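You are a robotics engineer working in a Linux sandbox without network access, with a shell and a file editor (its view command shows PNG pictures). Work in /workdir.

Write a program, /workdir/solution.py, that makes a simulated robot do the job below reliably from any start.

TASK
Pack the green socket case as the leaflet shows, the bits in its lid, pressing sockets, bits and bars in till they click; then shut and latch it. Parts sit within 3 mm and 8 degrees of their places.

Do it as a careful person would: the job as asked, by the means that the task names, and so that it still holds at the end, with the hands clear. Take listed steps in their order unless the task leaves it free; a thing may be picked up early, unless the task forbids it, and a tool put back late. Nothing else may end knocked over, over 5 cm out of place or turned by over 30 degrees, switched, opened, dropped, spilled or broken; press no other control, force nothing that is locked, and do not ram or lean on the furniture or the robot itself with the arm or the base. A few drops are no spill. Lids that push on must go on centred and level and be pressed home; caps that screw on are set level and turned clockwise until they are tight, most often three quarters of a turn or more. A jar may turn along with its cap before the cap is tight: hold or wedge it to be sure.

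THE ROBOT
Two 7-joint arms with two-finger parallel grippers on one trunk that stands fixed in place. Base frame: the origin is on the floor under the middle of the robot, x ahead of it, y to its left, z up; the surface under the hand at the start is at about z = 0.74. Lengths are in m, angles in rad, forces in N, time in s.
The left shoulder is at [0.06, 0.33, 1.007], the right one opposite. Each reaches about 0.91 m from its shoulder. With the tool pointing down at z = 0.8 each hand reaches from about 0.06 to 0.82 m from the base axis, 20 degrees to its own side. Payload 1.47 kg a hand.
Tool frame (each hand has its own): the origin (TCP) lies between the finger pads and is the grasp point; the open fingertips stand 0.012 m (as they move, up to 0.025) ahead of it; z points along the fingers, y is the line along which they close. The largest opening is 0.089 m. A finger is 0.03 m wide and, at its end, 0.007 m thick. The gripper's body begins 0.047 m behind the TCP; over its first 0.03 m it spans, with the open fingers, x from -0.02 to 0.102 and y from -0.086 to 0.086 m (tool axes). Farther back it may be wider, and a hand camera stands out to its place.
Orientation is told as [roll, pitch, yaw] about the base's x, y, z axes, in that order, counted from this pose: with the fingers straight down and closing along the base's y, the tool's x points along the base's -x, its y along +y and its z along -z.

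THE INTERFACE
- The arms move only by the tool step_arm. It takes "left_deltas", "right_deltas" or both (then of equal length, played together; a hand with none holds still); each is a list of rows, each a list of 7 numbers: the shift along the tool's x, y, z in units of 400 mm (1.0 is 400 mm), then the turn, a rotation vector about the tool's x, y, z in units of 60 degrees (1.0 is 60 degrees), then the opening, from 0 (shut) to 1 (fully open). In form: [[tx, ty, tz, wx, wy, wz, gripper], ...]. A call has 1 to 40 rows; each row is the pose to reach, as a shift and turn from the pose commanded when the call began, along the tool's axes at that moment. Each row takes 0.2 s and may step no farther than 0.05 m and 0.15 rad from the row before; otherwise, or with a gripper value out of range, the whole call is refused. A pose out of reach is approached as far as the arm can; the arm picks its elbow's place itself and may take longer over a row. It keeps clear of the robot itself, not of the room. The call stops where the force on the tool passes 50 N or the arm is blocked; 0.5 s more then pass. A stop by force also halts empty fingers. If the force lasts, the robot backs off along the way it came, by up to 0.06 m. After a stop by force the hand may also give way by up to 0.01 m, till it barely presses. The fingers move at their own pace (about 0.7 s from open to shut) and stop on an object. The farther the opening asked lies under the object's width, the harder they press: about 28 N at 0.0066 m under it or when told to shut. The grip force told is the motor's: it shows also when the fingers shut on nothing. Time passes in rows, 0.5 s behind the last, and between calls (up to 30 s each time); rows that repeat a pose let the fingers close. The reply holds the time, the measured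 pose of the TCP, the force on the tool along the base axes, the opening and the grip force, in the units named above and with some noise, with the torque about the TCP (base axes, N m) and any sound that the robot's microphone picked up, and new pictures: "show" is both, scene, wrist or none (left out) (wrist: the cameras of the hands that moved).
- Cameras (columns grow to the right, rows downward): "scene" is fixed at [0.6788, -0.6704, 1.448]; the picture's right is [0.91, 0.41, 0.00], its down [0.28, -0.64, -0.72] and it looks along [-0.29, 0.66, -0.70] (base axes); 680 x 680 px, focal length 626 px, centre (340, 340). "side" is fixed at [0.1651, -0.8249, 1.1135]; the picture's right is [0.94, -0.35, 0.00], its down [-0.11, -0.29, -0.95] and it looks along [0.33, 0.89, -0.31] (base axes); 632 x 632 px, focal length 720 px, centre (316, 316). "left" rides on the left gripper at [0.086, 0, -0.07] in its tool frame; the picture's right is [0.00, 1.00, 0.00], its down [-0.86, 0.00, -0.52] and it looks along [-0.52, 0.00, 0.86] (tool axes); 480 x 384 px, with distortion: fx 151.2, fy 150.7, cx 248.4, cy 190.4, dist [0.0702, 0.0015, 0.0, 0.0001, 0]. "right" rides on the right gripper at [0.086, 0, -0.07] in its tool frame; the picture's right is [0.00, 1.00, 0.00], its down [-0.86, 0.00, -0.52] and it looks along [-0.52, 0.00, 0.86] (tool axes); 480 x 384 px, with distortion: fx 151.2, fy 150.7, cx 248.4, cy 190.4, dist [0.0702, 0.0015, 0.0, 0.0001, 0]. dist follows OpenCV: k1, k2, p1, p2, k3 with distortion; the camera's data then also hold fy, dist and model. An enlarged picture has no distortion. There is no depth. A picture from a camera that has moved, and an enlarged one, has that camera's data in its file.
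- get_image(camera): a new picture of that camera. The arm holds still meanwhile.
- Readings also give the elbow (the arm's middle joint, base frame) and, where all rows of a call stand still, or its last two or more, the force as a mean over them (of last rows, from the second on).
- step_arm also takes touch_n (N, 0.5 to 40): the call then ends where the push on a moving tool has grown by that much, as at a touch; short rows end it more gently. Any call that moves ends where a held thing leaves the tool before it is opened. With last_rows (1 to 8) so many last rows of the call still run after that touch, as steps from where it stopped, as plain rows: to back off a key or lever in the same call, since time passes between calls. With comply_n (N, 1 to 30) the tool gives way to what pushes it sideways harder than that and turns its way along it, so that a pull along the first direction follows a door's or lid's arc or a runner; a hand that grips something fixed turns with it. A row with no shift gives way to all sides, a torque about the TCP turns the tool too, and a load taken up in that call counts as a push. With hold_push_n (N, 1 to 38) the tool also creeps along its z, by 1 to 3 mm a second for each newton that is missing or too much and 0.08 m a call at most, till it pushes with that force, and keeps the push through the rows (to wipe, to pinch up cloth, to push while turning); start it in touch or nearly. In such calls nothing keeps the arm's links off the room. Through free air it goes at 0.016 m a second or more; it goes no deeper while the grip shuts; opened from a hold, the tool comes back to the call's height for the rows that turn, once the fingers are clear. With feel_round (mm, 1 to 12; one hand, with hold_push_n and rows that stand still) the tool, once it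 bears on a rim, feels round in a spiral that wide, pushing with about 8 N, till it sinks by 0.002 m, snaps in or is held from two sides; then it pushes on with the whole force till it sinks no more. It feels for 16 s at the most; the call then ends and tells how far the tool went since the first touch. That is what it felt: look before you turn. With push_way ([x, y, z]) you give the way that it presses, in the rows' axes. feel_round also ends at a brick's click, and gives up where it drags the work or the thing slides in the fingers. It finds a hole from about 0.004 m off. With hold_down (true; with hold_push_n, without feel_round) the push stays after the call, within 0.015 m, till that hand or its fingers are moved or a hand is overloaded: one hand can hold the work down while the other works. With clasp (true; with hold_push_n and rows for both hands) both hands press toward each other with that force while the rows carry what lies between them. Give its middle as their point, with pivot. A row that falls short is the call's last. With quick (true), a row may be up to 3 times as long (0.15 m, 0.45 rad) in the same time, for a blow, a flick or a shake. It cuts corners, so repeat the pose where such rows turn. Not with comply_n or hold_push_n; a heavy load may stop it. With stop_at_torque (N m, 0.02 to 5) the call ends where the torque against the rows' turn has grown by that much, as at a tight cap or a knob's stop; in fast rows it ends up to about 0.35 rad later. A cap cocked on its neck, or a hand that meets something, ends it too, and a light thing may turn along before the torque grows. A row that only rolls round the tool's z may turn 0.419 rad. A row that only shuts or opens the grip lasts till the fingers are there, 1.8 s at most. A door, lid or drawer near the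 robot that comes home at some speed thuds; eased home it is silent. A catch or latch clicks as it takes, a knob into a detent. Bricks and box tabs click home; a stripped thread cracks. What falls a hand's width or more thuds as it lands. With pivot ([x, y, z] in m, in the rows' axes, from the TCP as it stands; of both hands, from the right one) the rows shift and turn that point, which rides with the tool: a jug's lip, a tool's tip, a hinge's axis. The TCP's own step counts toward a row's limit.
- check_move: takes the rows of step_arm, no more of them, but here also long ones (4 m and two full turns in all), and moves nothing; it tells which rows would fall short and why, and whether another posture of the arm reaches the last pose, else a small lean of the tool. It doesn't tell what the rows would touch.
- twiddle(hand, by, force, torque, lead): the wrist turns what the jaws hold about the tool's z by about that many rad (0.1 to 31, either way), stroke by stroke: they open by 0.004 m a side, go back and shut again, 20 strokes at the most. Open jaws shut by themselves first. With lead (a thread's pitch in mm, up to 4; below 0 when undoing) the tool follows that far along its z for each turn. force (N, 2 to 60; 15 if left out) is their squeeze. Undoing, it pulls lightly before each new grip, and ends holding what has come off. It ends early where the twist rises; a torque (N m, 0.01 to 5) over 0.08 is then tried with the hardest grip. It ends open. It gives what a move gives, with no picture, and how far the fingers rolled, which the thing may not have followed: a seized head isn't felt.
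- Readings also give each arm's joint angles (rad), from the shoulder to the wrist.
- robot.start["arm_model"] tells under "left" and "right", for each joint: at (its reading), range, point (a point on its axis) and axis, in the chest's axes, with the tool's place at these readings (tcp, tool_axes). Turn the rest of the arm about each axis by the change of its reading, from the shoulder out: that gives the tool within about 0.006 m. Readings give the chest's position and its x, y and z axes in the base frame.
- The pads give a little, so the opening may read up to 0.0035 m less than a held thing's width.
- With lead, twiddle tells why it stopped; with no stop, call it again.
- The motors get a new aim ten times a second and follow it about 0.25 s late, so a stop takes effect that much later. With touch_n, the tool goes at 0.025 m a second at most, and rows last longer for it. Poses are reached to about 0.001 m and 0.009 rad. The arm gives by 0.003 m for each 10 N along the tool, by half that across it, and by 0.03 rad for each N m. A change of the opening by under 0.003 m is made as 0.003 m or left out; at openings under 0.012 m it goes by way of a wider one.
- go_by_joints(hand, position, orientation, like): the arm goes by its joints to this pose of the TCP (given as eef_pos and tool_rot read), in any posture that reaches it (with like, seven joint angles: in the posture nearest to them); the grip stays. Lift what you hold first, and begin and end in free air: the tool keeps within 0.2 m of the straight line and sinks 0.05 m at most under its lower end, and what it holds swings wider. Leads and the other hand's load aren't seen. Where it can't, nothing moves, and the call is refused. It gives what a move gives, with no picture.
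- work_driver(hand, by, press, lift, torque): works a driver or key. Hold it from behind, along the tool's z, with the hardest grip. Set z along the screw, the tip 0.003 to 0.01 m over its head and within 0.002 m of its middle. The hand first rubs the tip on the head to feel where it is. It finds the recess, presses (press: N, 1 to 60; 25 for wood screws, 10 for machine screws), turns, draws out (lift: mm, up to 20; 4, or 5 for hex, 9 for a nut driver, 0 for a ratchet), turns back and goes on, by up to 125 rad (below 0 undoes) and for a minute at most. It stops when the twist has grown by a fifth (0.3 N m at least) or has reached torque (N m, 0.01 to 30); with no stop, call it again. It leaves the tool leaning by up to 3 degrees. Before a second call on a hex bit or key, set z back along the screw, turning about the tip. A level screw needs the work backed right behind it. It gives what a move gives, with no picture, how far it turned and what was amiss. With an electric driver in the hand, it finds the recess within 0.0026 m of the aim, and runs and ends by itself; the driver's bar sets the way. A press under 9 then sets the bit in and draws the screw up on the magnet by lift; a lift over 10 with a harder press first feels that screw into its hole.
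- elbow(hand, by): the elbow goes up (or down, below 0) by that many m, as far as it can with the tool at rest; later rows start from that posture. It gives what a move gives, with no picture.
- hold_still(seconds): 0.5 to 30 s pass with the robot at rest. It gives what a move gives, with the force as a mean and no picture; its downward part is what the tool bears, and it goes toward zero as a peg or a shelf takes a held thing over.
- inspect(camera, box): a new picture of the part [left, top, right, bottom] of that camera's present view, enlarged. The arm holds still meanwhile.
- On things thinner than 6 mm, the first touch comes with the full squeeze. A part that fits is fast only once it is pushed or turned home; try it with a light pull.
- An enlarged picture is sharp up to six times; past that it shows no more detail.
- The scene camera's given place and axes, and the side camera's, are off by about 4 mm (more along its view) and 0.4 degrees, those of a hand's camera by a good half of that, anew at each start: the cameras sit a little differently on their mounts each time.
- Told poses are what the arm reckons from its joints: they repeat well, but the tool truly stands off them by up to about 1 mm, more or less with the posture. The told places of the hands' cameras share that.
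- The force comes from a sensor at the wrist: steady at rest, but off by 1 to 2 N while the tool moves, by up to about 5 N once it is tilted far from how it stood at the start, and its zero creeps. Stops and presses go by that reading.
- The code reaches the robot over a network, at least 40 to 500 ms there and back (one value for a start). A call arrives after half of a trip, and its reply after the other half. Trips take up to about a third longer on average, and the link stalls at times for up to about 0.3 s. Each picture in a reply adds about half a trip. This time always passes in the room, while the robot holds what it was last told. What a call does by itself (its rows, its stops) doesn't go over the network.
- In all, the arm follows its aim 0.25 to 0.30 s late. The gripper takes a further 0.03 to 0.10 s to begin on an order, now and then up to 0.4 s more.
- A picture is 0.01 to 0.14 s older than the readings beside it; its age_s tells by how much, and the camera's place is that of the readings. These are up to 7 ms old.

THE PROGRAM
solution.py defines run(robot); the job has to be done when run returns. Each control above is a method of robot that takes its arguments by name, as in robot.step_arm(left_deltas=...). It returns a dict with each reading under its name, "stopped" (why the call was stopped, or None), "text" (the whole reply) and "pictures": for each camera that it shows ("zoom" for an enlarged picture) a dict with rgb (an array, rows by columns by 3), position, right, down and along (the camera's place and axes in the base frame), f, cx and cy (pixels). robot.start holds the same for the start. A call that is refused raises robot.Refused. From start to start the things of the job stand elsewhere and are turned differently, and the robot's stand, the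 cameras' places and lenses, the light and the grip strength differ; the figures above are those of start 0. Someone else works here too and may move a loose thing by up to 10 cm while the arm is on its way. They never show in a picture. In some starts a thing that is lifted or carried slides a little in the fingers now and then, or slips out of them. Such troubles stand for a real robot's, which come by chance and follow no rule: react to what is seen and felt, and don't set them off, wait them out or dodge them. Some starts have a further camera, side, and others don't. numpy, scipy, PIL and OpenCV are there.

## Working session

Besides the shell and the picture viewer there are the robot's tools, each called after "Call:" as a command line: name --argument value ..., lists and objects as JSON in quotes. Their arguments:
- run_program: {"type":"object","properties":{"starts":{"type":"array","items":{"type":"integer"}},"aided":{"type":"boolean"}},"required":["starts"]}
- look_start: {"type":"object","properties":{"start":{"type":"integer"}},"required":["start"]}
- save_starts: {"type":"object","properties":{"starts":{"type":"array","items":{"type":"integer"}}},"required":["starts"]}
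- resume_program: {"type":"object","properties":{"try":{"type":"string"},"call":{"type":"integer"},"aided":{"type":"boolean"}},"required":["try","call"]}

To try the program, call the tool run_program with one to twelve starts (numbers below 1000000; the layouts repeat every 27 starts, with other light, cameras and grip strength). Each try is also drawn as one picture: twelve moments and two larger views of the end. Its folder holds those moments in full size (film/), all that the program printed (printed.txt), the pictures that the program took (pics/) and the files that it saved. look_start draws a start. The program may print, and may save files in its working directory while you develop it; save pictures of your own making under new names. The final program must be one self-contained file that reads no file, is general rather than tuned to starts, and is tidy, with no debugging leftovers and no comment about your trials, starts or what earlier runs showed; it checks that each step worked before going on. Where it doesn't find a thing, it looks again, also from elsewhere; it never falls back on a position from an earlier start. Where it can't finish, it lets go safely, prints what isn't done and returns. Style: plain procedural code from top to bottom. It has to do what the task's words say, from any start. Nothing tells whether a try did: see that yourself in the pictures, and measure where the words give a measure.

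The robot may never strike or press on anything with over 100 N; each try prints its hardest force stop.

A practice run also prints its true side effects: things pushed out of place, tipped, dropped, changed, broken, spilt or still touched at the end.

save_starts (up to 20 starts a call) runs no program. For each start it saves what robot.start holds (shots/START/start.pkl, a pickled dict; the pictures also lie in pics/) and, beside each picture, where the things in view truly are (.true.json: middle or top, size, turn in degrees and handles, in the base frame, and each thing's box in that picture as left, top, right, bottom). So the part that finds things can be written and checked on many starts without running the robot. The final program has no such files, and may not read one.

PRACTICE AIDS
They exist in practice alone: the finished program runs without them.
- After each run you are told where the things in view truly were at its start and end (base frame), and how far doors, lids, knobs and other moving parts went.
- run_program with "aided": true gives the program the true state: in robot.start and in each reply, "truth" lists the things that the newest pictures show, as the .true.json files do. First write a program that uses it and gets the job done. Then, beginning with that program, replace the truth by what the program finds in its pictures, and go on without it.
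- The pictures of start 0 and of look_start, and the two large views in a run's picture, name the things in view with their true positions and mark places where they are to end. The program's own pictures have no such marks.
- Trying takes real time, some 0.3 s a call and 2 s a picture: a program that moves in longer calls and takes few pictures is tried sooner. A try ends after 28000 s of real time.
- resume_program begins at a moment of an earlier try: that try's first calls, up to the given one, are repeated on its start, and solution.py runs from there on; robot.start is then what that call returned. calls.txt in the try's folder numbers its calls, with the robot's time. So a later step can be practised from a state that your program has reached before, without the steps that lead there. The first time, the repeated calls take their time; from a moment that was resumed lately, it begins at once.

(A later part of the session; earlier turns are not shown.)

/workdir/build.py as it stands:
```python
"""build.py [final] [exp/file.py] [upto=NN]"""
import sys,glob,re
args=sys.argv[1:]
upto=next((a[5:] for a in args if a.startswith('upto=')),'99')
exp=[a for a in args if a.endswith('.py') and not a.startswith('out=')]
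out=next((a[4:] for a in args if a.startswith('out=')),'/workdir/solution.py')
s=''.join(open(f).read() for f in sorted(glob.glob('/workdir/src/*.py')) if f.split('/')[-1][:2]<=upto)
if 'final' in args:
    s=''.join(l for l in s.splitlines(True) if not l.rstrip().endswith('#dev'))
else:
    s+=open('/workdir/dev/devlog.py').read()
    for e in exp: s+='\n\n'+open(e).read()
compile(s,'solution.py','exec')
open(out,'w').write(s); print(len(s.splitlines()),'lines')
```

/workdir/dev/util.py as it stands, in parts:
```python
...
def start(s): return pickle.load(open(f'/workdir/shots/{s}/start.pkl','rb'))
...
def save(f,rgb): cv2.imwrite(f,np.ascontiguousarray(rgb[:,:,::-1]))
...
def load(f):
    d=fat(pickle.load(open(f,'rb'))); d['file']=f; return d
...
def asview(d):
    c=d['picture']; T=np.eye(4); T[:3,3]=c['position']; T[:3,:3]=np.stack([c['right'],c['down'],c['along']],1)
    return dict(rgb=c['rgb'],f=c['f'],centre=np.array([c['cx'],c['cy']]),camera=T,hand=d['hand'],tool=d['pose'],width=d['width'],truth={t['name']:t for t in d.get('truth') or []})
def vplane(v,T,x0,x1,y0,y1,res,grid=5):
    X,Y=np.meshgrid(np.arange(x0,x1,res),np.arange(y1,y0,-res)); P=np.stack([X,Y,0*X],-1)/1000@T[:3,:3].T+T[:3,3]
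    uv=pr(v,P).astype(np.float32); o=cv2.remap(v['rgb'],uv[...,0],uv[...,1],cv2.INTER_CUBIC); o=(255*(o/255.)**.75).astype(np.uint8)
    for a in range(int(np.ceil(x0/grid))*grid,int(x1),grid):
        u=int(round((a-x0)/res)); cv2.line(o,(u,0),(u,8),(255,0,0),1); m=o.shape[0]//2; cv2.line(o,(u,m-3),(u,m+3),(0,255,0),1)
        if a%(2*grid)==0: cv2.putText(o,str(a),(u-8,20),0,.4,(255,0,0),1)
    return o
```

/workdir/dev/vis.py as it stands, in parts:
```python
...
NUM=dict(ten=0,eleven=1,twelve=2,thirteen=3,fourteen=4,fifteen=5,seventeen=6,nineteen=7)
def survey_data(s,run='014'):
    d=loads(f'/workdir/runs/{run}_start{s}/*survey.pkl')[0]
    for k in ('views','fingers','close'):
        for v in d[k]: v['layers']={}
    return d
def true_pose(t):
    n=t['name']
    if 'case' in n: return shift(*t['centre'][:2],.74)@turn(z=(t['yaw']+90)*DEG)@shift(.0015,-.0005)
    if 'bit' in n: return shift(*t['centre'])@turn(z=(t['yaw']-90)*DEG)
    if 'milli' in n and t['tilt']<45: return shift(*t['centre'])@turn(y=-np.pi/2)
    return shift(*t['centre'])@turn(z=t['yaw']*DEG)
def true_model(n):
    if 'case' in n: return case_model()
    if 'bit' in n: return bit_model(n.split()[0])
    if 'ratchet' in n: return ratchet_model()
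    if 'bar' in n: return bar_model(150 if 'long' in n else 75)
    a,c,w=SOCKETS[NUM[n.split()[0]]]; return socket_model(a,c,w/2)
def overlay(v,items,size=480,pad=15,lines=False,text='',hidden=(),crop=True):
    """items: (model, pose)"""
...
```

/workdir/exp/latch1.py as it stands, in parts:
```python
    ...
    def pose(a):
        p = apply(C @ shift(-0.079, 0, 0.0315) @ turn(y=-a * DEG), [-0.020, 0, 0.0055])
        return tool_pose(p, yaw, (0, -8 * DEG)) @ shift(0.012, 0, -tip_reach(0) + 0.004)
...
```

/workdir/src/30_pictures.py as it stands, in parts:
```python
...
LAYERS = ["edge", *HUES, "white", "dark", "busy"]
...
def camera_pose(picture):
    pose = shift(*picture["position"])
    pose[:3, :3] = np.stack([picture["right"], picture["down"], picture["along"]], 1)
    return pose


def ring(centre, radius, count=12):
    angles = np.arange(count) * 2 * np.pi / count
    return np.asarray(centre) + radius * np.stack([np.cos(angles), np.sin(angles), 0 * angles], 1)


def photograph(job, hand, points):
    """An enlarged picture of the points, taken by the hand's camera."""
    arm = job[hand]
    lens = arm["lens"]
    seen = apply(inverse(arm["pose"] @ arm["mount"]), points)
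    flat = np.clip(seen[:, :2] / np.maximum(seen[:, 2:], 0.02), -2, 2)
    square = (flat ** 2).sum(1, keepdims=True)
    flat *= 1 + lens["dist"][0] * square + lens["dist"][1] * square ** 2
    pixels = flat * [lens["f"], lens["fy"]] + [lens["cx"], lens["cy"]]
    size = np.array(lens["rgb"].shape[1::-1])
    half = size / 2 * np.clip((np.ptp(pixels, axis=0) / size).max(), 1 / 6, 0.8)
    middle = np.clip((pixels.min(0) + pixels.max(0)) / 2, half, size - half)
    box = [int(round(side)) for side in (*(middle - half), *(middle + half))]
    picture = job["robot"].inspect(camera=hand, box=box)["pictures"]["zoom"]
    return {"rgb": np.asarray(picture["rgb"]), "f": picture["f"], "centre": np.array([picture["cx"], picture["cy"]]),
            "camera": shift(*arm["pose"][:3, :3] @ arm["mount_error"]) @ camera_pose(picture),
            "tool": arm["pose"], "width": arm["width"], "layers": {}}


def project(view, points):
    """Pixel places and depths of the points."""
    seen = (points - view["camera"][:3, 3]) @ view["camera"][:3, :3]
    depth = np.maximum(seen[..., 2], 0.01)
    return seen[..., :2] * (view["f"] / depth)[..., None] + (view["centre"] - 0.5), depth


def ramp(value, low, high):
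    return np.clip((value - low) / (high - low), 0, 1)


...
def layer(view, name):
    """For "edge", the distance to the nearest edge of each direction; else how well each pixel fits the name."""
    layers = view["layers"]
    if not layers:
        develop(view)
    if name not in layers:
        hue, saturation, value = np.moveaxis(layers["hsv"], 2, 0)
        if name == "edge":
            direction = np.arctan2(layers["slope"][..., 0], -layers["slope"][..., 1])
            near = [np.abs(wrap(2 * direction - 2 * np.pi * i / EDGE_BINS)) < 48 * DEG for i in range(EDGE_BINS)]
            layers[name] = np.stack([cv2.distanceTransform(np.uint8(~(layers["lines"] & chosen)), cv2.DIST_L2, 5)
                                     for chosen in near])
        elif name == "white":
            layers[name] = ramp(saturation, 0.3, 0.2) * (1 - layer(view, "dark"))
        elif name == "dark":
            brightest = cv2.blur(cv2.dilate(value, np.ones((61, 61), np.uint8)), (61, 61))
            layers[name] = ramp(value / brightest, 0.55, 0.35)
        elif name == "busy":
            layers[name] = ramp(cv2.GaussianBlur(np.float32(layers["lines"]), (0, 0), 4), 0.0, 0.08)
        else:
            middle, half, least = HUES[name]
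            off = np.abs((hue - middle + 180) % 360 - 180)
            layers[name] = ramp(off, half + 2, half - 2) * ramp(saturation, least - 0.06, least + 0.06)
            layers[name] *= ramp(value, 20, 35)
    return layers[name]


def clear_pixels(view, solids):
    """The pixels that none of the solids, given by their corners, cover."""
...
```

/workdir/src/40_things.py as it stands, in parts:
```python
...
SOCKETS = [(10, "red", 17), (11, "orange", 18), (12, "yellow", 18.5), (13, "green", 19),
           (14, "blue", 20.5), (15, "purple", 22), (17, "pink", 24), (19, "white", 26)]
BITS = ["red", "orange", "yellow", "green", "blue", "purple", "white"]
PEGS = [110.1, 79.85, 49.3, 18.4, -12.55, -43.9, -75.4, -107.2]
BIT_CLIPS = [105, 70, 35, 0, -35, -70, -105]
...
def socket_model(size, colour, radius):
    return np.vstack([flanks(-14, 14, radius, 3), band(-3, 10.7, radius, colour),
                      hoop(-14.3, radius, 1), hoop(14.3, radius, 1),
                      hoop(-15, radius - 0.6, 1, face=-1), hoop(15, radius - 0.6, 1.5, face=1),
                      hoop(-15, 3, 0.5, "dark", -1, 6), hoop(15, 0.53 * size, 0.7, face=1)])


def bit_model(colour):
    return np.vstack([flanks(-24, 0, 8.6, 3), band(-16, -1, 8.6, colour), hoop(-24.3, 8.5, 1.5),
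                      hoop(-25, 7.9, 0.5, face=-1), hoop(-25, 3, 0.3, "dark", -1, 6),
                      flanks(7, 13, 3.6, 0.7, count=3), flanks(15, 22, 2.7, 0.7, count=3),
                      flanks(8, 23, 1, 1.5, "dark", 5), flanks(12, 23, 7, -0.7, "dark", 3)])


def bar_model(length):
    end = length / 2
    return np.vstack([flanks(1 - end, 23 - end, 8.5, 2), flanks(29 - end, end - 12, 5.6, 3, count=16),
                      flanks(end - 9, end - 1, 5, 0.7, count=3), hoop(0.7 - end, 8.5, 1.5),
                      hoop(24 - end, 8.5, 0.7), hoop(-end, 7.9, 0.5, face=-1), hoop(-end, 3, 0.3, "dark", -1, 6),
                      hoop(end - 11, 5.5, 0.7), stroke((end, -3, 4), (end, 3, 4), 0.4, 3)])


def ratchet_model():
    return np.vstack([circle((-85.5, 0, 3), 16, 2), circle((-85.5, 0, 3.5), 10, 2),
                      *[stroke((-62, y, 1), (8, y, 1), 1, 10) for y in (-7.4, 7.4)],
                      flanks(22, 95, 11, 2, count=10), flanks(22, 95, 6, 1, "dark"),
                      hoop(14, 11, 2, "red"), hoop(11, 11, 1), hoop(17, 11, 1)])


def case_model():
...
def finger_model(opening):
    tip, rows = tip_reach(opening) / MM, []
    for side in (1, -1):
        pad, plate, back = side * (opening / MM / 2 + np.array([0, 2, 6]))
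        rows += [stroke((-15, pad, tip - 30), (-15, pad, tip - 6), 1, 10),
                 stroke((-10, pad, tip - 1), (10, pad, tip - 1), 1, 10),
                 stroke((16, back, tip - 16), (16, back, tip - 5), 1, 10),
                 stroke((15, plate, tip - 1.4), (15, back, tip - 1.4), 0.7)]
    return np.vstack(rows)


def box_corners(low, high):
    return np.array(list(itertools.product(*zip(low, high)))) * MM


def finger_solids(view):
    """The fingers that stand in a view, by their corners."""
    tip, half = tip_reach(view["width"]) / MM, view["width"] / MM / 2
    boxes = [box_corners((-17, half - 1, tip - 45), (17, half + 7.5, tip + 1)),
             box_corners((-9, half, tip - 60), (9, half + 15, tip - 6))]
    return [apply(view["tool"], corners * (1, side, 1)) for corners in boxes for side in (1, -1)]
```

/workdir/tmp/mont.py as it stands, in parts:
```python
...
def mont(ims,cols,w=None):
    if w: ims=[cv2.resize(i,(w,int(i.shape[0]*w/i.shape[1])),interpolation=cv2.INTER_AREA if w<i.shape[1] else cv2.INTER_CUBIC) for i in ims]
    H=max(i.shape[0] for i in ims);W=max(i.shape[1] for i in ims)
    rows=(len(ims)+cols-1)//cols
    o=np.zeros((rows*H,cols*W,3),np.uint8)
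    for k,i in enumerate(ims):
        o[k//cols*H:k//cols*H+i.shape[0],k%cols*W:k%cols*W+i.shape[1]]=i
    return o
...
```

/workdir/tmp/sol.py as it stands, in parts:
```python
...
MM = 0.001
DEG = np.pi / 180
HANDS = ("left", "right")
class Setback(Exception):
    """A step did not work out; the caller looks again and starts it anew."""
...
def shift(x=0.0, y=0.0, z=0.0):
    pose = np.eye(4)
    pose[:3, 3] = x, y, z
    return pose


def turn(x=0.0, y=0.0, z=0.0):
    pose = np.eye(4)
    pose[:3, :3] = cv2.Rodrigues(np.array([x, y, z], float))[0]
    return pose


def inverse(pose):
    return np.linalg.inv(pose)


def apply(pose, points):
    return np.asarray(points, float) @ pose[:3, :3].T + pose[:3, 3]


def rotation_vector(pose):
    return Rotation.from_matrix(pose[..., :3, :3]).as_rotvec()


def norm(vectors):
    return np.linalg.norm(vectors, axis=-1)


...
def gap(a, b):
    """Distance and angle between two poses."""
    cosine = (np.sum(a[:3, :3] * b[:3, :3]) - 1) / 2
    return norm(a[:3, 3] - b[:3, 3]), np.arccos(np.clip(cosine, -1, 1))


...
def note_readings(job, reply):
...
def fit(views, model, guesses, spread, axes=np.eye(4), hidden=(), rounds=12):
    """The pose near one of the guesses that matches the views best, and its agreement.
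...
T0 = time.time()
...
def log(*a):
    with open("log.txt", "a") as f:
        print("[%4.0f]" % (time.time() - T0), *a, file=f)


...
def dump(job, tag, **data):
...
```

```bash
cd /workdir && cat > tmp/f3.py <<'E'
import sys; sys.path.insert(0,'/workdir/dev')
from vis import *
for s in (0,2,3):
    d=survey_data(s)
    if s==0:
        for v in d['views'][:6]+d['fingers'][:1]: print(v['camera'][:3,3]*1000, v['camera'][:3,0]*1000)
    for h in HANDS:
        V=[v for v in d['fingers']+d['close'] if v['hand']==h]
        M=np.mean([inverse(v['tool'])@v['camera'] for v in V],0); print(s,h,M[:3,3]*1000,M[:3,2]*1000,M[:3,0]*1000)
        for v in d['close']:
            if v['hand']==h and v['name']!='case':
                aim=np.array([*v['truth'][v['name']]['centre'][:2],.84])
                print('   reading',(v['tool'][:3,3]-aim)*1000,'camera',((v['camera']@inverse(M))[:3,3]-aim)*1000)
E
timeout 300 python3 tmp/f3.py; grep -h "hold_still\|n1 " runs/007_start0/printed.txt | head -0; ls runs/007_start0 | head -30 | tr '\n' ' '
```

```text
[ 520.5  139.3 1104.7] [-1000.      3.     -0.1]
[ 520.4  139.2 1104.8] [-1000.      3.1     0. ]
[ 520.3  139.1 1104.9] [-1000.      3.7    -0.3]
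[ 520.2  139.1 1104.9] [-1000.      3.9    -0.4]
[ 520.2  139.1 1104.9] [-1000.      4.1    -0.5]
[ 520.2  139.1 1104.9] [-1000.      4.1    -0.5]
[ 520.1  139.1 1104.9] [-1000.      4.2    -0.5]
0 left [ 85.89  -0.2  -71.32] [-515.92   -1.35  856.65] [ -0.2  999.97   1.41]
   reading [ 0.  -0.1  0. ] camera [0.12 0.3  0.1 ]
   reading [ 0.5 -0.1  0. ] camera [ 0.56  0.15 -0.01]
   reading [0.1 0.2 0.5] camera [0.5  0.26 0.53]
0 right [ 85.54  -0.5  -69.62] [-518.06    0.39  855.36] [  -0.29 1000.     -0.59]
   reading [-0.2 -0.5  0.7] camera [-0.46 -0.75  0.71]
   reading [-0.1 -0.2 -0.1] camera [ 0.24 -0.28 -0.06]
   reading [-0.2  0.2  0.3] camera [-0.31  0.06  0.34]
2 left [ 85.52  -0.08 -71.34] [-517.37   -1.4   855.76] [   0.12 1000.01    1.67]
   reading [ 0.4 -0.2  0. ] camera [ 0.18 -0.1  -0.3 ]
   reading [-0.1 -0.3 -0.3] camera [ 0.45 -0.29 -0.5 ]
   reading [ 0.6 -0.9  0. ] camera [ 0.86 -0.19  0.23]
2 right [ 85.52  -0.55 -69.87] [-516.27    1.81  856.42] [   0.3  1000.01   -1.92]
   reading [-0.2 -0.2 -0.1] camera [-0.43 -0.13 -0.23]
   reading [0.1 0.1 0.1] camera [0.01 0.18 0.15]
   reading [-0.5 -0.6  0.1] camera [-0.52 -0.55  0.3 ]
3 left [ 85.94  -0.12 -71.03] [-516.91   -0.56  856.09] [  -0.63 1000.03    0.26]
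   reading [ 0.5 -0.6  0. ] camera [ 0.48 -0.91  0.12]
   reading [ 0.5  0.1 -0.1] camera [ 0.54  0.33 -0.03]
   reading [ 0.5 -0.8  0.4] camera [ 0.54 -0.67  0.44]
3 right [ 85.63  -0.65 -69.67] [-516.98    0.96  856.02] [  0.04 999.99  -1.11]
   reading [-0.4  0.   0.1] camera [-0.42 -0.07  0.04]
   reading [0.2 0.1 0.3] camera [ 0.23 -0.25  0.25]
   reading [ 0.2 -0.6  0.2] camera [ 0.34 -0.46  0.35]
calls.txt d0003_pre.pkl d0007_held.pkl d0009_hover.pkl d0013_hover.pkl d0044_in.pkl d0047_after.pkl d0049_pre.pkl d0053_held.pkl d0059_stood.pkl d0062_pre.pkl d0066_held.pkl d0068_hover.pkl d0072_hover.pkl d0103_in.pkl d0106_after.pkl d0108_pre.pkl d0112_held.pkl d0118_stood.pkl d0121_pre.pkl d0125_held.pkl d0127_hover.pkl d0131_hover.pkl d0162_in.pkl d0165_after.pkl film film.png pics printed.txt solution.py 
```

```bash
cd /workdir && python3 - <<'E'
import re
p='src/30_pictures.py'; s=open(p).read()
s=s.replace('''["pictures"]["zoom"]
    return''','''["pictures"]["zoom"]
    arm["pose"] = camera_pose(picture) @ inverse(arm["mount"])
    return''')
s=s.replace('''    pose[:3, :3] = np.stack([picture["right"], picture["down"], picture["along"]], 1)
''','''    axes = np.stack([picture["right"], picture["down"], picture["along"]], 1)
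    pose[:3, :3] = Rotation.from_matrix(axes).as_matrix()
''')
open(p,'w').write(s)
p='src/40_things.py'; s=open(p).read()
s=s.replace("np.array([0, 2, 6]))","np.array([0, 2, 6.2]))")
open(p,'w').write(s)
p='dev/vis.py'; s=open(p).read()
s=s.replace('''        for v in d[k]: v['layers']={}
''','''        for v in d[k]: v['layers']={}
    st=start(s); job={'left':{},'right':{}}; note_readings(job,st); d['cal']={}
    for h in HANDS:
        M0=inverse(job[h]['pose'])@camera_pose(st['pictures'][h]); V=[v for k in ('views','fingers','close') for v in d[k] if v['hand']==h]
        for v in V: v['tool']=v['camera']@inverse(M0)
        E=[-(inverse(v['tool'])@fit([v],finger_model(v['width']),[v['tool']]*4,(2.5,2.5,2.5,0,0,0),v['tool'])[0])[:3,3] for v in d['fingers'] if v['hand']==h and v['width']>.05]
        e=np.mean(E,0); d['cal'][h]=(M0,e)
        for v in V: v['camera']=shift(*v['tool'][:3,:3]@e)@v['camera']
''')
s+='''
def old_view(f,cal):
    v=asview(load(f)); M0,e=cal[v['hand']]; v['tool']=v['camera']@inverse(M0); v['camera']=shift(*v['tool'][:3,:3]@e)@v['camera']; v['layers']={}; v['file']=f.split('/')[-1][:-4]; return v
'''
open(p,'w').write(s)
E
cat > tmp/p2.py <<'E'
import sys; sys.path.insert(0,'/workdir/dev')
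from vis import *
ims=[]; rng=np.random.default_rng(1)
for s in range(6):
    d=survey_data(s); o=[]
    for v in d['close']:
        n=v['name'] if v['name']!='case' else 'green socket case'; T0=true_pose(v['truth'][n]); m=true_model(n)
        G=shift(*rng.normal(size=2)*.003)@T0
        up=abs(T0[2,0])>.5
        g=[G]*4 if 'case' in n or up else [G@turn(z=a) for a in np.arange(16)*np.pi/8+.2]
        t=time.time(); T,sc=fit([v],m,g,(4,4,0,0,0,0 if up else 2 if 'case' in n else 10),hidden=finger_solids(v)); t=time.time()-t
        e=v['tool'][:3,:3].T@(T-T0)[:3,3]*1000; txt='%s %.1f %.1f %.1f s%.2f'%(n[:6],e[0],e[1],rotation_vector(T@inverse(T0))[2]/DEG,sc); o.append(txt)
        if s in(1,3,5): ims.append(overlay(v,[(m,T)],320,text=txt,lines=True,hidden=finger_solids(v)))
    print(s,' | '.join(o),'%.2f'%t)
save('tmp/a.jpg',mont(ims,6,320))
E
timeout 300 python3 tmp/p2.py
```

```text
0 ninete -0.8 -0.3 0.0 s0.79 | sevent -0.1 -0.0 -0.5 s0.74 | eleven -0.1 -0.8 -1.4 s0.68 | green  -1.0 0.1 -0.4 s0.81 | purple -0.5 -0.1 -0.9 s0.65 | yellow -0.2 -0.2 -0.0 s0.78 | blue b -1.3 0.1 -0.4 s0.69 | green  -1.2 -0.4 -0.1 s0.78 0.14
1 ten mi 0.5 0.6 -1.0 s0.75 | thirte 0.1 -0.2 -0.9 s0.74 | ninete -0.5 0.9 0.0 s0.75 | green  -0.5 0.1 -0.2 s0.82 | yellow -0.7 -0.1 -1.2 s0.74 | blue b -0.6 1.0 0.6 s0.74 | green  -0.6 1.3 -0.1 s0.71 | green  -2.1 -0.5 0.1 s0.84 0.13
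2 fourte -1.0 -0.1 -0.9 s0.72 | sevent 0.5 -0.4 -0.3 s0.78 | ten mi -1.2 -1.2 -0.4 s0.69 | green  -1.6 -0.6 -0.2 s0.78 | purple 0.1 0.7 -0.9 s0.60 | orange -0.0 -0.0 -1.1 s0.80 | yellow 0.2 0.4 -1.3 s0.73 | green  -0.6 1.1 0.0 s0.80 0.13
3 red bi 0.3 -0.1 -0.3 s0.74 | eleven 0.1 0.0 -2.3 s0.64 | sevent -0.1 0.2 0.2 s0.73 | green  -0.2 0.9 -0.5 s0.80 | purple -0.7 -0.7 -1.0 s0.76 | green  -0.6 -0.1 0.2 s0.68 | yellow 0.0 -0.6 -0.6 s0.69 | green  -0.4 -1.3 -0.0 s0.79 0.13
4 fourte -0.2 -0.3 -0.4 s0.70 | thirte -0.7 0.2 -0.3 s0.77 | sevent 0.1 0.3 -0.6 s0.68 | green  -1.4 0.3 0.2 s0.83 | blue b -0.3 0.7 -1.6 s0.70 | green  -1.1 1.0 0.0 s0.68 | red bi -0.3 0.0 -1.0 s0.76 | green  -0.9 1.2 0.2 s0.80 0.13
5 ninete -0.7 -0.2 0.0 s0.79 | thirte -1.0 0.5 0.3 s0.68 | eleven -1.3 -0.3 -0.6 s0.66 | green  -2.0 0.4 0.1 s0.83 | yellow -0.7 -1.5 1.7 s0.81 | orange 0.1 -0.3 0.4 s0.83 | blue b -0.1 -0.9 1.3 s0.72 | green  0.7 0.5 0.5 s0.81 0.13
```

View /workdir/tmp/a.jpg

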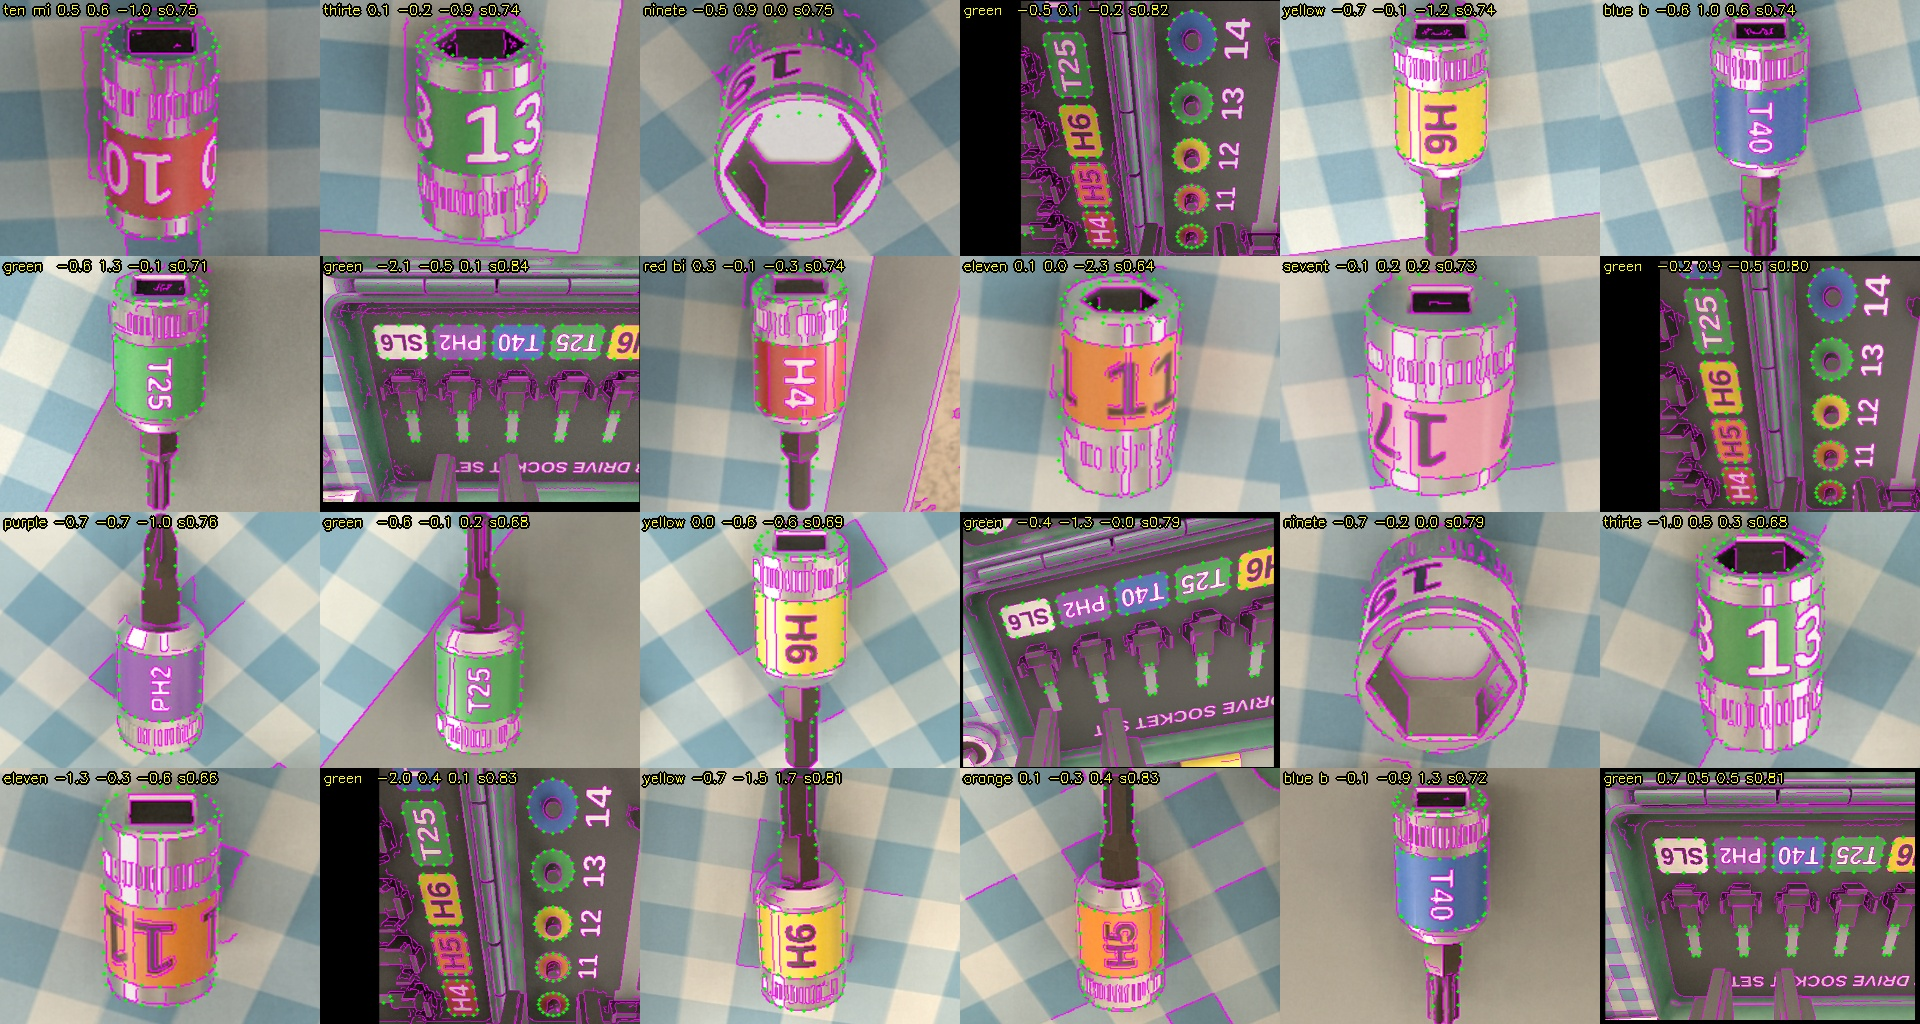

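```bash
cd /workdir && python3 - <<'E'
p='src/30_pictures.py'; s=open(p).read()
s=s.replace('''            layers[name] = ramp(cv2.GaussianBlur(np.float32(layers["lines"]), (0, 0), 4), 0.0, 0.08)
''','''            plain = np.uint8(np.clip(layers["plain"], 0, 255))
            ground = cv2.medianBlur(plain, 101)
            layers[name] = ramp(cv2.absdiff(plain, ground) / (np.float32(ground) + 20), 0.06, 0.18)
''')
open(p,'w').write(s)
p='src/40_things.py'; s=open(p).read()
s=s.replace('''def box_corners(''','''def new_part(name, kind, colour, model, length, width, rest, seat, facing):
    """rest is the height of its middle where it lies; seat and facing give its place in the case."""
    return {"name": name, "kind": kind, "colour": colour, "model": model, "length": length * MM,
            "width": width * MM, "rest": rest * MM, "seat": shift(*np.multiply(seat, MM)) @ facing,
            "pose": None, "seated": False}


def leaflet_parts():
    """The parts in the order in which the leaflet packs them."""
    upright, rightward = turn(y=-90 * DEG), turn(z=-90 * DEG)
    parts = [new_part(f"{size} mm socket", "socket", colour, socket_model(size, colour, width / 2),
                      30, width, width / 2, (47, y, 20), upright) for (size, colour, width), y in zip(SOCKETS, PEGS)]
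    parts += [new_part("long bar", "bar", "white", bar_model(150), 150, 17, 7.5, (-3, 47, 16), rightward),
              new_part("short bar", "bar", "white", bar_model(75), 75, 17, 7.5, (-3, -82.1, 16), rightward),
              new_part("ratchet", "ratchet", "red", ratchet_model(), 203, 32, 13, (-47, -6, 19), rightward)]
    return parts + [new_part(f"{colour} bit", "bit", colour, bit_model(colour), 50, 17.3, 8.6, (156, y, 17), np.eye(4))
                    for colour, y in zip(BITS, BIT_CLIPS)]


def box_corners(''')
s+='''

def part_solid(part, pose, margin=1.5):
    """The corners of a prism round the part."""
    spokes = np.roll(ring(0, part["width"] / 2 + margin * MM), 1, axis=1)
    end = np.array([part["length"] / 2 + margin * MM, 0, 0])
    return apply(pose, np.vstack([spokes - end, spokes + end]))


def case_solids(case):
    """The open case and its latch flap, by their corners."""
    return [apply(case, box_corners((-76, -137, 0), (234, 137, 28))),
            apply(case, box_corners((234, -25, 20), (266, 25, 34)))]
'''
open(p,'w').write(s)
E
cat > src/45_finding.py <<'E'


# ---------------------------------------------------------------- finding things on the table

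TABLE = 0.74
CELL = 2 * MM
GRID = np.stack(np.meshgrid(np.arange(0.2, 0.98, CELL), np.arange(-0.66, 0.66, CELL), [TABLE], indexing="ij"), -1)[:, :, 0]


def from_above(view, image, height):
    """The image laid onto the grid at that height over the table."""
    pixels = np.float32(project(view, GRID + (0, 0, height))[0])
    return cv2.remap(np.float32(image), pixels, None, cv2.INTER_LINEAR)


def blobs(mask, closing, least_area):
    """The grid points of each patch in the mask, the largest first; sizes in mm."""
    disc = cv2.getStructuringElement(cv2.MORPH_ELLIPSE, (int(closing * MM / CELL) | 1,) * 2)
    labels, _ = ndimage.label(cv2.morphologyEx(np.uint8(mask), cv2.MORPH_CLOSE, disc))
    areas = np.bincount(labels.ravel())[1:] * (CELL / MM) ** 2
    return [GRID[labels == i + 1] for i in np.argsort(-areas) if areas[i] >= least_area]


def spots(views, name, hidden=(), height=0.012):
    """Where any of the views shows that layer."""
    return np.any([from_above(view, layer(view, name) * clear_pixels(view, [*hidden, *finger_solids(view)]), height) > 0.5
                   for view in views], axis=0)


def mosaic(views):
    """One top view of the table, with the exposures evened out."""
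    total, cover = np.zeros(GRID.shape, np.float32), np.full(GRID.shape[:2], 1e-6, np.float32)
    for view in views:
        colours = from_above(view, view["rgb"], 0)
        inside = from_above(view, clear_pixels(view, finger_solids(view)), 0) > 0.99
        common = inside & (cover > 0.5) & (colours.max(2) < 245) & (colours.min(2) > 15)
        gain = np.median(total[common, 1] / cover[common] / colours[common, 1]) if common.sum() > 50 else 1
        total += colours * (gain * inside)[..., None]
        cover += inside
    return {"rgb": total / cover[..., None], "layers": {}}


def find_room(views):
    """The cloth's corners, the wall's distance and the foot of the leaflet that leans on the wall."""
    top = mosaic(views)
    cloths = blobs(layer(top, "cloth") > 0.5, 20, 8000)
    if not cloths:
        raise Setback("the table is not in view")
    low, high = np.percentile(np.vstack(cloths), [0.5, 99.5], axis=0)
    plain = layer(top, "plain")
    on_cloth = np.all((GRID >= low - 0.01) & (GRID <= high + 0.01), axis=2)
    beside = np.all((GRID >= low - (-0.05, 0.05, 0)) & (GRID <= high + 0.05), axis=2) & ~on_cloth
    pale = (plain > 1.55 * np.median(plain[beside])) & (GRID[..., 0] > high[0] - 0.08)
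    pale &= ~ndimage.binary_closing(layer(top, "cloth") > 0.5, np.ones((11, 11)))
    behind = blobs(ndimage.binary_opening(pale, np.ones((3, 3))), 10, 5000)
    if not behind:
        raise Setback("the wall is not in view")
    behind = np.vstack(behind)
    ys = GRID[0, (GRID[0, :, 1] > low[1]) & (GRID[0, :, 1] < high[1]), 1]
    ends = np.array([behind[behind[:, 1] == y, 0].min(initial=GRID[-1, 0, 0]) for y in ys])
    wall = np.percentile(ends, 60) - 0.004
    near = ndimage.binary_opening(ends < wall - 0.05, np.ones(15))
    leaflet = (np.median(ends[near]), ys[near].max()) if near.any() else None
    return {"cloth": (low, high), "wall": wall, "leaflet": leaflet}


def views_of(views, point, radius):
    """The views that show the place, grouped by where they were taken from; the nearest group first."""
    groups = {}
    for view in sorted(views, key=lambda view: norm(view["camera"][:3, 3] - point)):
        pixels = project(view, np.vstack([ring(point, radius), ring(point, radius / 3)]))[0]
        if np.all((pixels > 0) & (pixels < view["rgb"].shape[1::-1]), axis=1).mean() > 0.2:
            eye = next((eye for eye in groups if norm(view["camera"][:3, 3] - eye) < 0.01), None)
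            groups.setdefault(eye or tuple(view["camera"][:3, 3]), []).append(view)
    return list(groups.values())


def find_case(views):
    """The pose of the open case, or None."""
    for points in blobs(spots(views, "shell", height=0.025), 20, 3000)[:1]:
        (x, y), _, angle = cv2.minAreaRect(np.float32(points[:, :2]))
        guesses = [shift(x, y, TABLE) @ turn(z=(angle + quarter) * DEG) @ shift(-0.078 + a, b)
                   for quarter in (0, 90, 180, 270) for a in (-0.012, 0, 0.012) for b in (-0.012, 0, 0.012)]
        for group in views_of(views, (x, y, TABLE), 0.1):
            pose, score = fit(group, case_model(), guesses, (10, 10, 0, 0, 0, 3), hidden=finger_solids(group[0]))
            log("case score %.2f" % score)  #dev
            if score > 0.4:
                return pose
    return None


def resting_poses(part, point, floor):
    """The ways in which the part may lie or stand with its colour near the point."""
    ahead = {"socket": 0.004, "bit": 0 if part["colour"] == "white" else -0.008, "bar": 0, "ratchet": 0.014}
    poses = [shift(*point[:2], floor + part["rest"]) @ turn(z=yaw) @ shift(-ahead[part["kind"]])
             for yaw in np.arange(0, 360, 20 if part["length"] < 0.07 else 10) * DEG]
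    if part["kind"] == "socket":
        poses += [shift(*point[:2], floor + part["length"] / 2) @ turn(y=way * DEG) for way in (90, -90)] * 2
    return poses


def find_parts(job, views, parts):
    """Give a pose to those of the parts that lie loose in the views, the coloured ones first."""
    room, shell = job["room"], case_solids(job["case"])
    for part in parts:
        part["pose"] = None
    for colour in sorted({part["colour"] for part in parts}, key=LAYERS.index):
        known = [part_solid(part, part["pose"], 5) for part in job["parts"] if part["pose"] is not None]
        sightings = []
        mask = spots(views, "busy" if colour == "white" else colour, shell + known)
        mask &= (GRID[..., 0] > room["cloth"][0][0] - 0.04) & (GRID[..., 0] < room["wall"] - 0.02)
        if room["leaflet"]:
            mask &= (GRID[..., 0] < room["leaflet"][0] - 0.012) | (GRID[..., 1] > room["leaflet"][1] + 0.03)
        if colour == "white":
            mask &= ~ndimage.binary_dilation(ndimage.binary_opening(spots(views, "floor"), iterations=5), iterations=5)
            mask = ndimage.binary_opening(ndimage.binary_closing(mask, iterations=2), iterations=2)
        for number, points in enumerate(blobs(mask, 8, 300 if colour == "white" else 60)[:8]):
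            for part in parts:
                if part["colour"] == colour:
                    for group in views_of(views, points.mean(0), part["length"] / 2)[:2]:
                        pose, score = fit(group, part["model"], resting_poses(part, points.mean(0), TABLE),
                                          (5, 5, 0, 0, 0, 7), hidden=shell + finger_solids(group[0]), rounds=9)
                        sightings.append((score, number, part, pose))
        log(colour, *["%s@%d %.2f" % (p["name"], n, s) for s, n, p, _ in sorted(sightings, key=lambda a: -a[0])[:9]])  #dev
        taken = set()
        for score, number, part, pose in sorted(sightings, key=lambda sighting: -sighting[0]):
            if score > 0.45 and part["pose"] is None and number not in taken:
                part["pose"] = pose
                taken.add(number)
E
cat > tmp/s2.py <<'E'
import sys; sys.path.insert(0,'/workdir/dev')
from vis import *
L=[]; sol.log=lambda *a: L.append(' '.join(map(str,a)))
ims=[]; run=sys.argv[1]
for s in map(int,sys.argv[2:]):
    d=survey_data(s,run); V=d['views']; t=time.time(); L.clear()
    job={'room':find_room(V),'case':find_case(V),'parts':leaflet_parts()}; find_parts(job,V,job['parts'])
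    print(s,job['room'],'%.1fs'%(time.time()-t),gap(job['case'],true_pose(d['truth']['green socket case'])))
    if len(sys.argv)<5: print('\n'.join(L))
    o=[]
    for n,tt in d['truth'].items():
        if 'case' in n: continue
        p=job['parts'][NUM[n.split()[0]]] if 'milli' in n else next(p for p in job['parts'] if p['name'] in n); T=true_pose(tt)
        if p['pose'] is None: o.append(p['name']+' LOST'); continue
        e=norm((T-p['pose'])[:3,3])*1000; a=np.arccos(np.clip(T[:3,0]@p['pose'][:3,0],-1,1))/DEG
        if e>3 or a>6: o.append('%s %.1f %.0f'%(p['name'],e,a))
    print('   BAD',o,[p['name'] for p in job['parts'] if p['pose'] is None])
    for p in job['parts']:
        if p['pose'] is not None and (p['colour']=='white' or p['kind']=='ratchet'):
            g=views_of(V,p['pose'][:3,3],.02)[0]; v=min(g,key=lambda v:norm(project(v,p['pose'][:3,3])[0]-(240,192))); ims.append(overlay(v,[(p['model'],p['pose'])],380,text=p['name']))
save('tmp/a.jpg',mont(ims,5,380))
E
timeout 500 python3 tmp/s2.py 014 0 3
```

```text
0 {'cloth': (array([ 0.32, -0.33,  0.74]), array([0.68, 0.43, 0.74])), 'wall': np.float64(0.7980000000000005), 'leaflet': (np.float64(0.6740000000000004), np.float64(-0.10199999999999954))} 10.7s (np.float64(0.0010090093511516127), np.float64(0.004504734581687397))
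case score 0.85
red red bit@0 0.71 10 mm socket@1 0.66 ratchet@2 0.62 ratchet@2 0.59 red bit@2 0.56 red bit@0 0.52 10 mm socket@0 0.52 ratchet@0 0.52 10 mm socket@0 0.49
orange orange bit@1 0.73 11 mm socket@0 0.67 11 mm socket@1 0.66 11 mm socket@0 0.51 orange bit@0 0.48 orange bit@0 0.46
yellow yellow bit@1 0.79 12 mm socket@0 0.66 12 mm socket@1 0.49 yellow bit@0 0.47 yellow bit@0 0.42
green 13 mm socket@1 0.69 green bit@0 0.63 13 mm socket@0 0.56 green bit@1 0.40
blue blue bit@0 0.73 14 mm socket@1 0.71 blue bit@0 0.67 14 mm socket@0 0.52 14 mm socket@0 0.47 blue bit@1 0.41
purple 15 mm socket@0 0.71 purple bit@1 0.60 15 mm socket@1 0.45 15 mm socket@1 0.45 purple bit@1 0.44 purple bit@0 0.42
pink 17 mm socket@0 0.78 17 mm socket@0 0.69
white short bar@3 0.74 long bar@0 0.66 white bit@4 0.65 long bar@0 0.63 white bit@4 0.61 white bit@3 0.59 short bar@3 0.58 19 mm socket@1 0.57 short bar@0 0.57
   BAD ['ratchet 7.4 0', '19 mm socket 2.7 180'] []
3 {'cloth': (array([ 0.37, -0.28,  0.74]), array([0.73, 0.48, 0.74])), 'wall': np.float64(0.8580000000000005), 'leaflet': (np.float64(0.7310000000000004), np.float64(-0.04199999999999948))} 10.6s (np.float64(0.000969293427192287), np.float64(0.008513476554986943))
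case score 0.86
red red bit@0 0.67 10 mm socket@1 0.66 ratchet@2 0.65 ratchet@2 0.62 10 mm socket@0 0.53 10 mm socket@2 0.45 red bit@2 0.41 red bit@1 0.39 ratchet@0 0.26
orange orange bit@1 0.64 11 mm socket@0 0.62 11 mm socket@1 0.54 11 mm socket@0 0.48 orange bit@0 0.46 orange bit@0 0.41
yellow yellow bit@0 0.74 12 mm socket@1 0.68 12 mm socket@0 0.67 yellow bit@1 0.52 yellow bit@1 0.39
green green bit@0 0.71 green bit@0 0.62 13 mm socket@0 0.54 13 mm socket@1 0.54 13 mm socket@0 0.51 green bit@1 0.39
blue blue bit@1 0.60 14 mm socket@0 0.56 14 mm socket@1 0.45 blue bit@0 0.40
purple purple bit@1 0.77 15 mm socket@0 0.70 15 mm socket@1 0.56 purple bit@0 0.36
pink 17 mm socket@0 0.69
white 19 mm socket@6 0.76 19 mm socket@6 0.69 short bar@4 0.68 white bit@2 0.66 white bit@2 0.65 long bar@0 0.65 short bar@0 0.57 short bar@2 0.51 long bar@1 0.49
   BAD ['ratchet 4.5 1', '11 mm socket 1.6 7'] []
```

View /workdir/tmp/a.jpg

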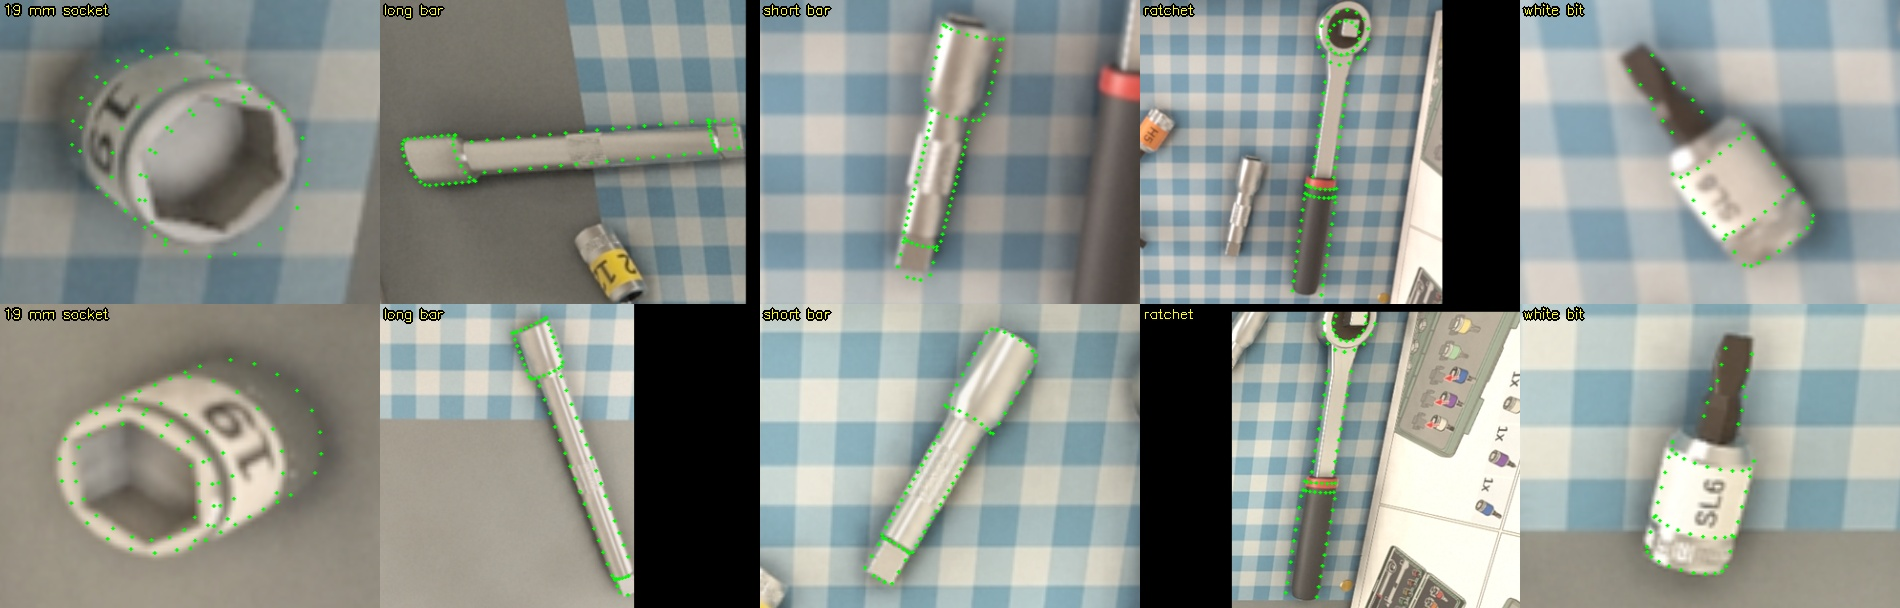

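```bash
cd /workdir && ls runs/009_start0/*.pkl | xargs -n1 basename | tr '\n' ' '; cat exp/ins3.py; cat > tmp/r1.py <<'E'
import sys; sys.path.insert(0,'/workdir/dev')
from vis import *
ims=[]
for s in (0,1,2,4):
    d=survey_data(s); T=true_pose(d['truth']['large ratchet']); V=d['views']
    for g in views_of(V,T[:3,3],.1)[:1]:
        v=min(g,key=lambda v:norm(project(v,T[:3,3])[0]-(240,192))); ims.append(vplane(v,T@shift(z=0.0),-110,110,-22,22,.125)); print(apply(inverse(T),v['camera'][:3,3])*1000,d['truth']['large ratchet'])
    if s==0: pickle.dump(d['cal'],open('tmp/cal0.pkl','wb'))
save('tmp/a.jpg',np.vstack(ims[:3]))
E
timeout 200 python3 tmp/r1.py
```

```text
d0009_pre.pkl d0016_held.pkl d0018_hover.pkl d0023_hover_s.pkl d0028_in.pkl d0029_in_s.pkl d0033_after.pkl d0034_after_s.pkl d0072_pressed.pkl d0074_pre.pkl d0080_held.pkl d0082_hover.pkl d0086_hover_s.pkl d0095_in.pkl d0096_in_s.pkl d0100_after.pkl d0101_after_s.pkl d0121_pressed.pkl d0124_pre.pkl d0130_held.pkl d0132_hover.pkl d0136_hover_s.pkl d0145_in.pkl d0146_in_s.pkl d0150_after.pkl d0151_after_s.pkl d0185_pressed.pkl def run(robot):
    job = begin0(robot); robot = job["robot"]
    robot.get_image(camera="scene")
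    h = "right"; C = caseT(job)
    push(job, h, at(job, h, apply(C, [0.145, 0.0695, 0.0253]), heading(-C[:, 1]), 0), 35); log(tr(job, "orange"))
    for h, name, p, hd, L, gy, cy in (("right", "short", [0.5515, -0.240], 80.4, 0.075, 0.0, -0.082), ("right", "ratchet", [0.607, -0.206], -93, 0.203, -0.010, -0.0055), ("left", "long", [0.6815, 0.305], -175.8, 0.15, -0.005, 0.047)):
        log("=====", name)
        if h == "left": go0(job, "right", tool_pose([0.33, -0.45, 1.0], -2.0))
        yaw = hd * DEG; flip = np.pi if name == "long" else 0
        G = at(job, h, [p[0] + gy * np.cos(yaw), p[1] + gy * np.sin(yaw), 0.7425], yaw + flip, 0.012)
        go0(job, h, shift(z=0.07) @ G, 0.04); tipshot(job, h, "pre", 0.07)
        settle(job, h, G); play(job, h, [job[h]["aim"]], 0); up(job, h, 0.07); play(job, h, [job[h]["aim"]] * 3); tipshot(job, h, "held", 0.07)
        C = caseT(job); Q = at(job, h, apply(C, [-0.047 if name == "ratchet" else -0.003, cy - gy - 0.0005, 0.008]), heading(-C[:, 1]) + flip, 0.012)
        go0(job, h, shift(z=0.06) @ Q); tipshot(job, h, "hover", 0.07); log("seated z", Q[2, 3])
        settle(job, h, shift(z=0.016) @ Q); fixshot(job, "scene", Q[:3, 3] - [0, 0, .02], L / 2 + 0.02, "hover_s")
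        gsteps(job, h, 16, 0.002, fmax=4); tipshot(job, h, "in", 0.07); fixshot(job, "scene", Q[:3, 3] - [0, 0, .02], L / 2 + 0.02, "in_s")
        relax(job, h, job[h]["width"] + 0.008); up(job, h, 0.06); tipshot(job, h, "after", 0.07); fixshot(job, "scene", Q[:3, 3] - [0, 0, .02], L / 2 + 0.02, "after_s")
        if name == "ratchet": log(tr(job, "large"))
        for y, z in {"short": [(-0.056, 0.0245), (-0.1, 0.0215)], "ratchet": [(-0.04, 0.026)], "long": [(0.05, 0.0215), (0.112, 0.0245)]}[name]:
            P = at(job, h, apply(C, [-0.047 if name == "ratchet" else -0.003, y, z]), heading(-C[:, 0]), 0); log("seated z", P[2, 3])
            go0(job, h, shift(z=0.03) @ P, 0); go0(job, h, shift(z=0.008) @ P); gsteps(job, h, 24, 0.002, 30); heard = "heard" in job["heard"]; relax(job, h); up(job, h, 0.05)
            if heard: break
        tipshot(job, h, "pressed", 0.07)
        if name == "ratchet": log(tr(job, "large"))
[-61.03 -89.87 351.57] {'name': 'large ratchet', 'centre': [0.607, -0.206, 0.753], 'size': [0.203, 0.032, 0.026], 'yaw': -93.0, 'tilt': 0, 'foot_top_z': [0.74, 0.766]}
[ 146.13 -130.24  351.65] {'name': 'large ratchet', 'centre': [0.66, -0.282, 0.753], 'size': [0.203, 0.032, 0.026], 'yaw': -94.0, 'tilt': 0, 'foot_top_z': [0.74, 0.766]}
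[ -70.52 -106.02  350.72] {'name': 'large ratchet', 'centre': [0.621, -0.219, 0.753], 'size': [0.203, 0.032, 0.026], 'yaw': -94.0, 'tilt': 0, 'foot_top_z': [0.74, 0.766]}
[ 123.95 -141.69  345.26] {'name': 'large ratchet', 'centre': [0.664, -0.298, 0.753], 'size': [0.203, 0.032, 0.026], 'yaw': -91.0, 'tilt': 0, 'foot_top_z': [0.74, 0.766]}
```

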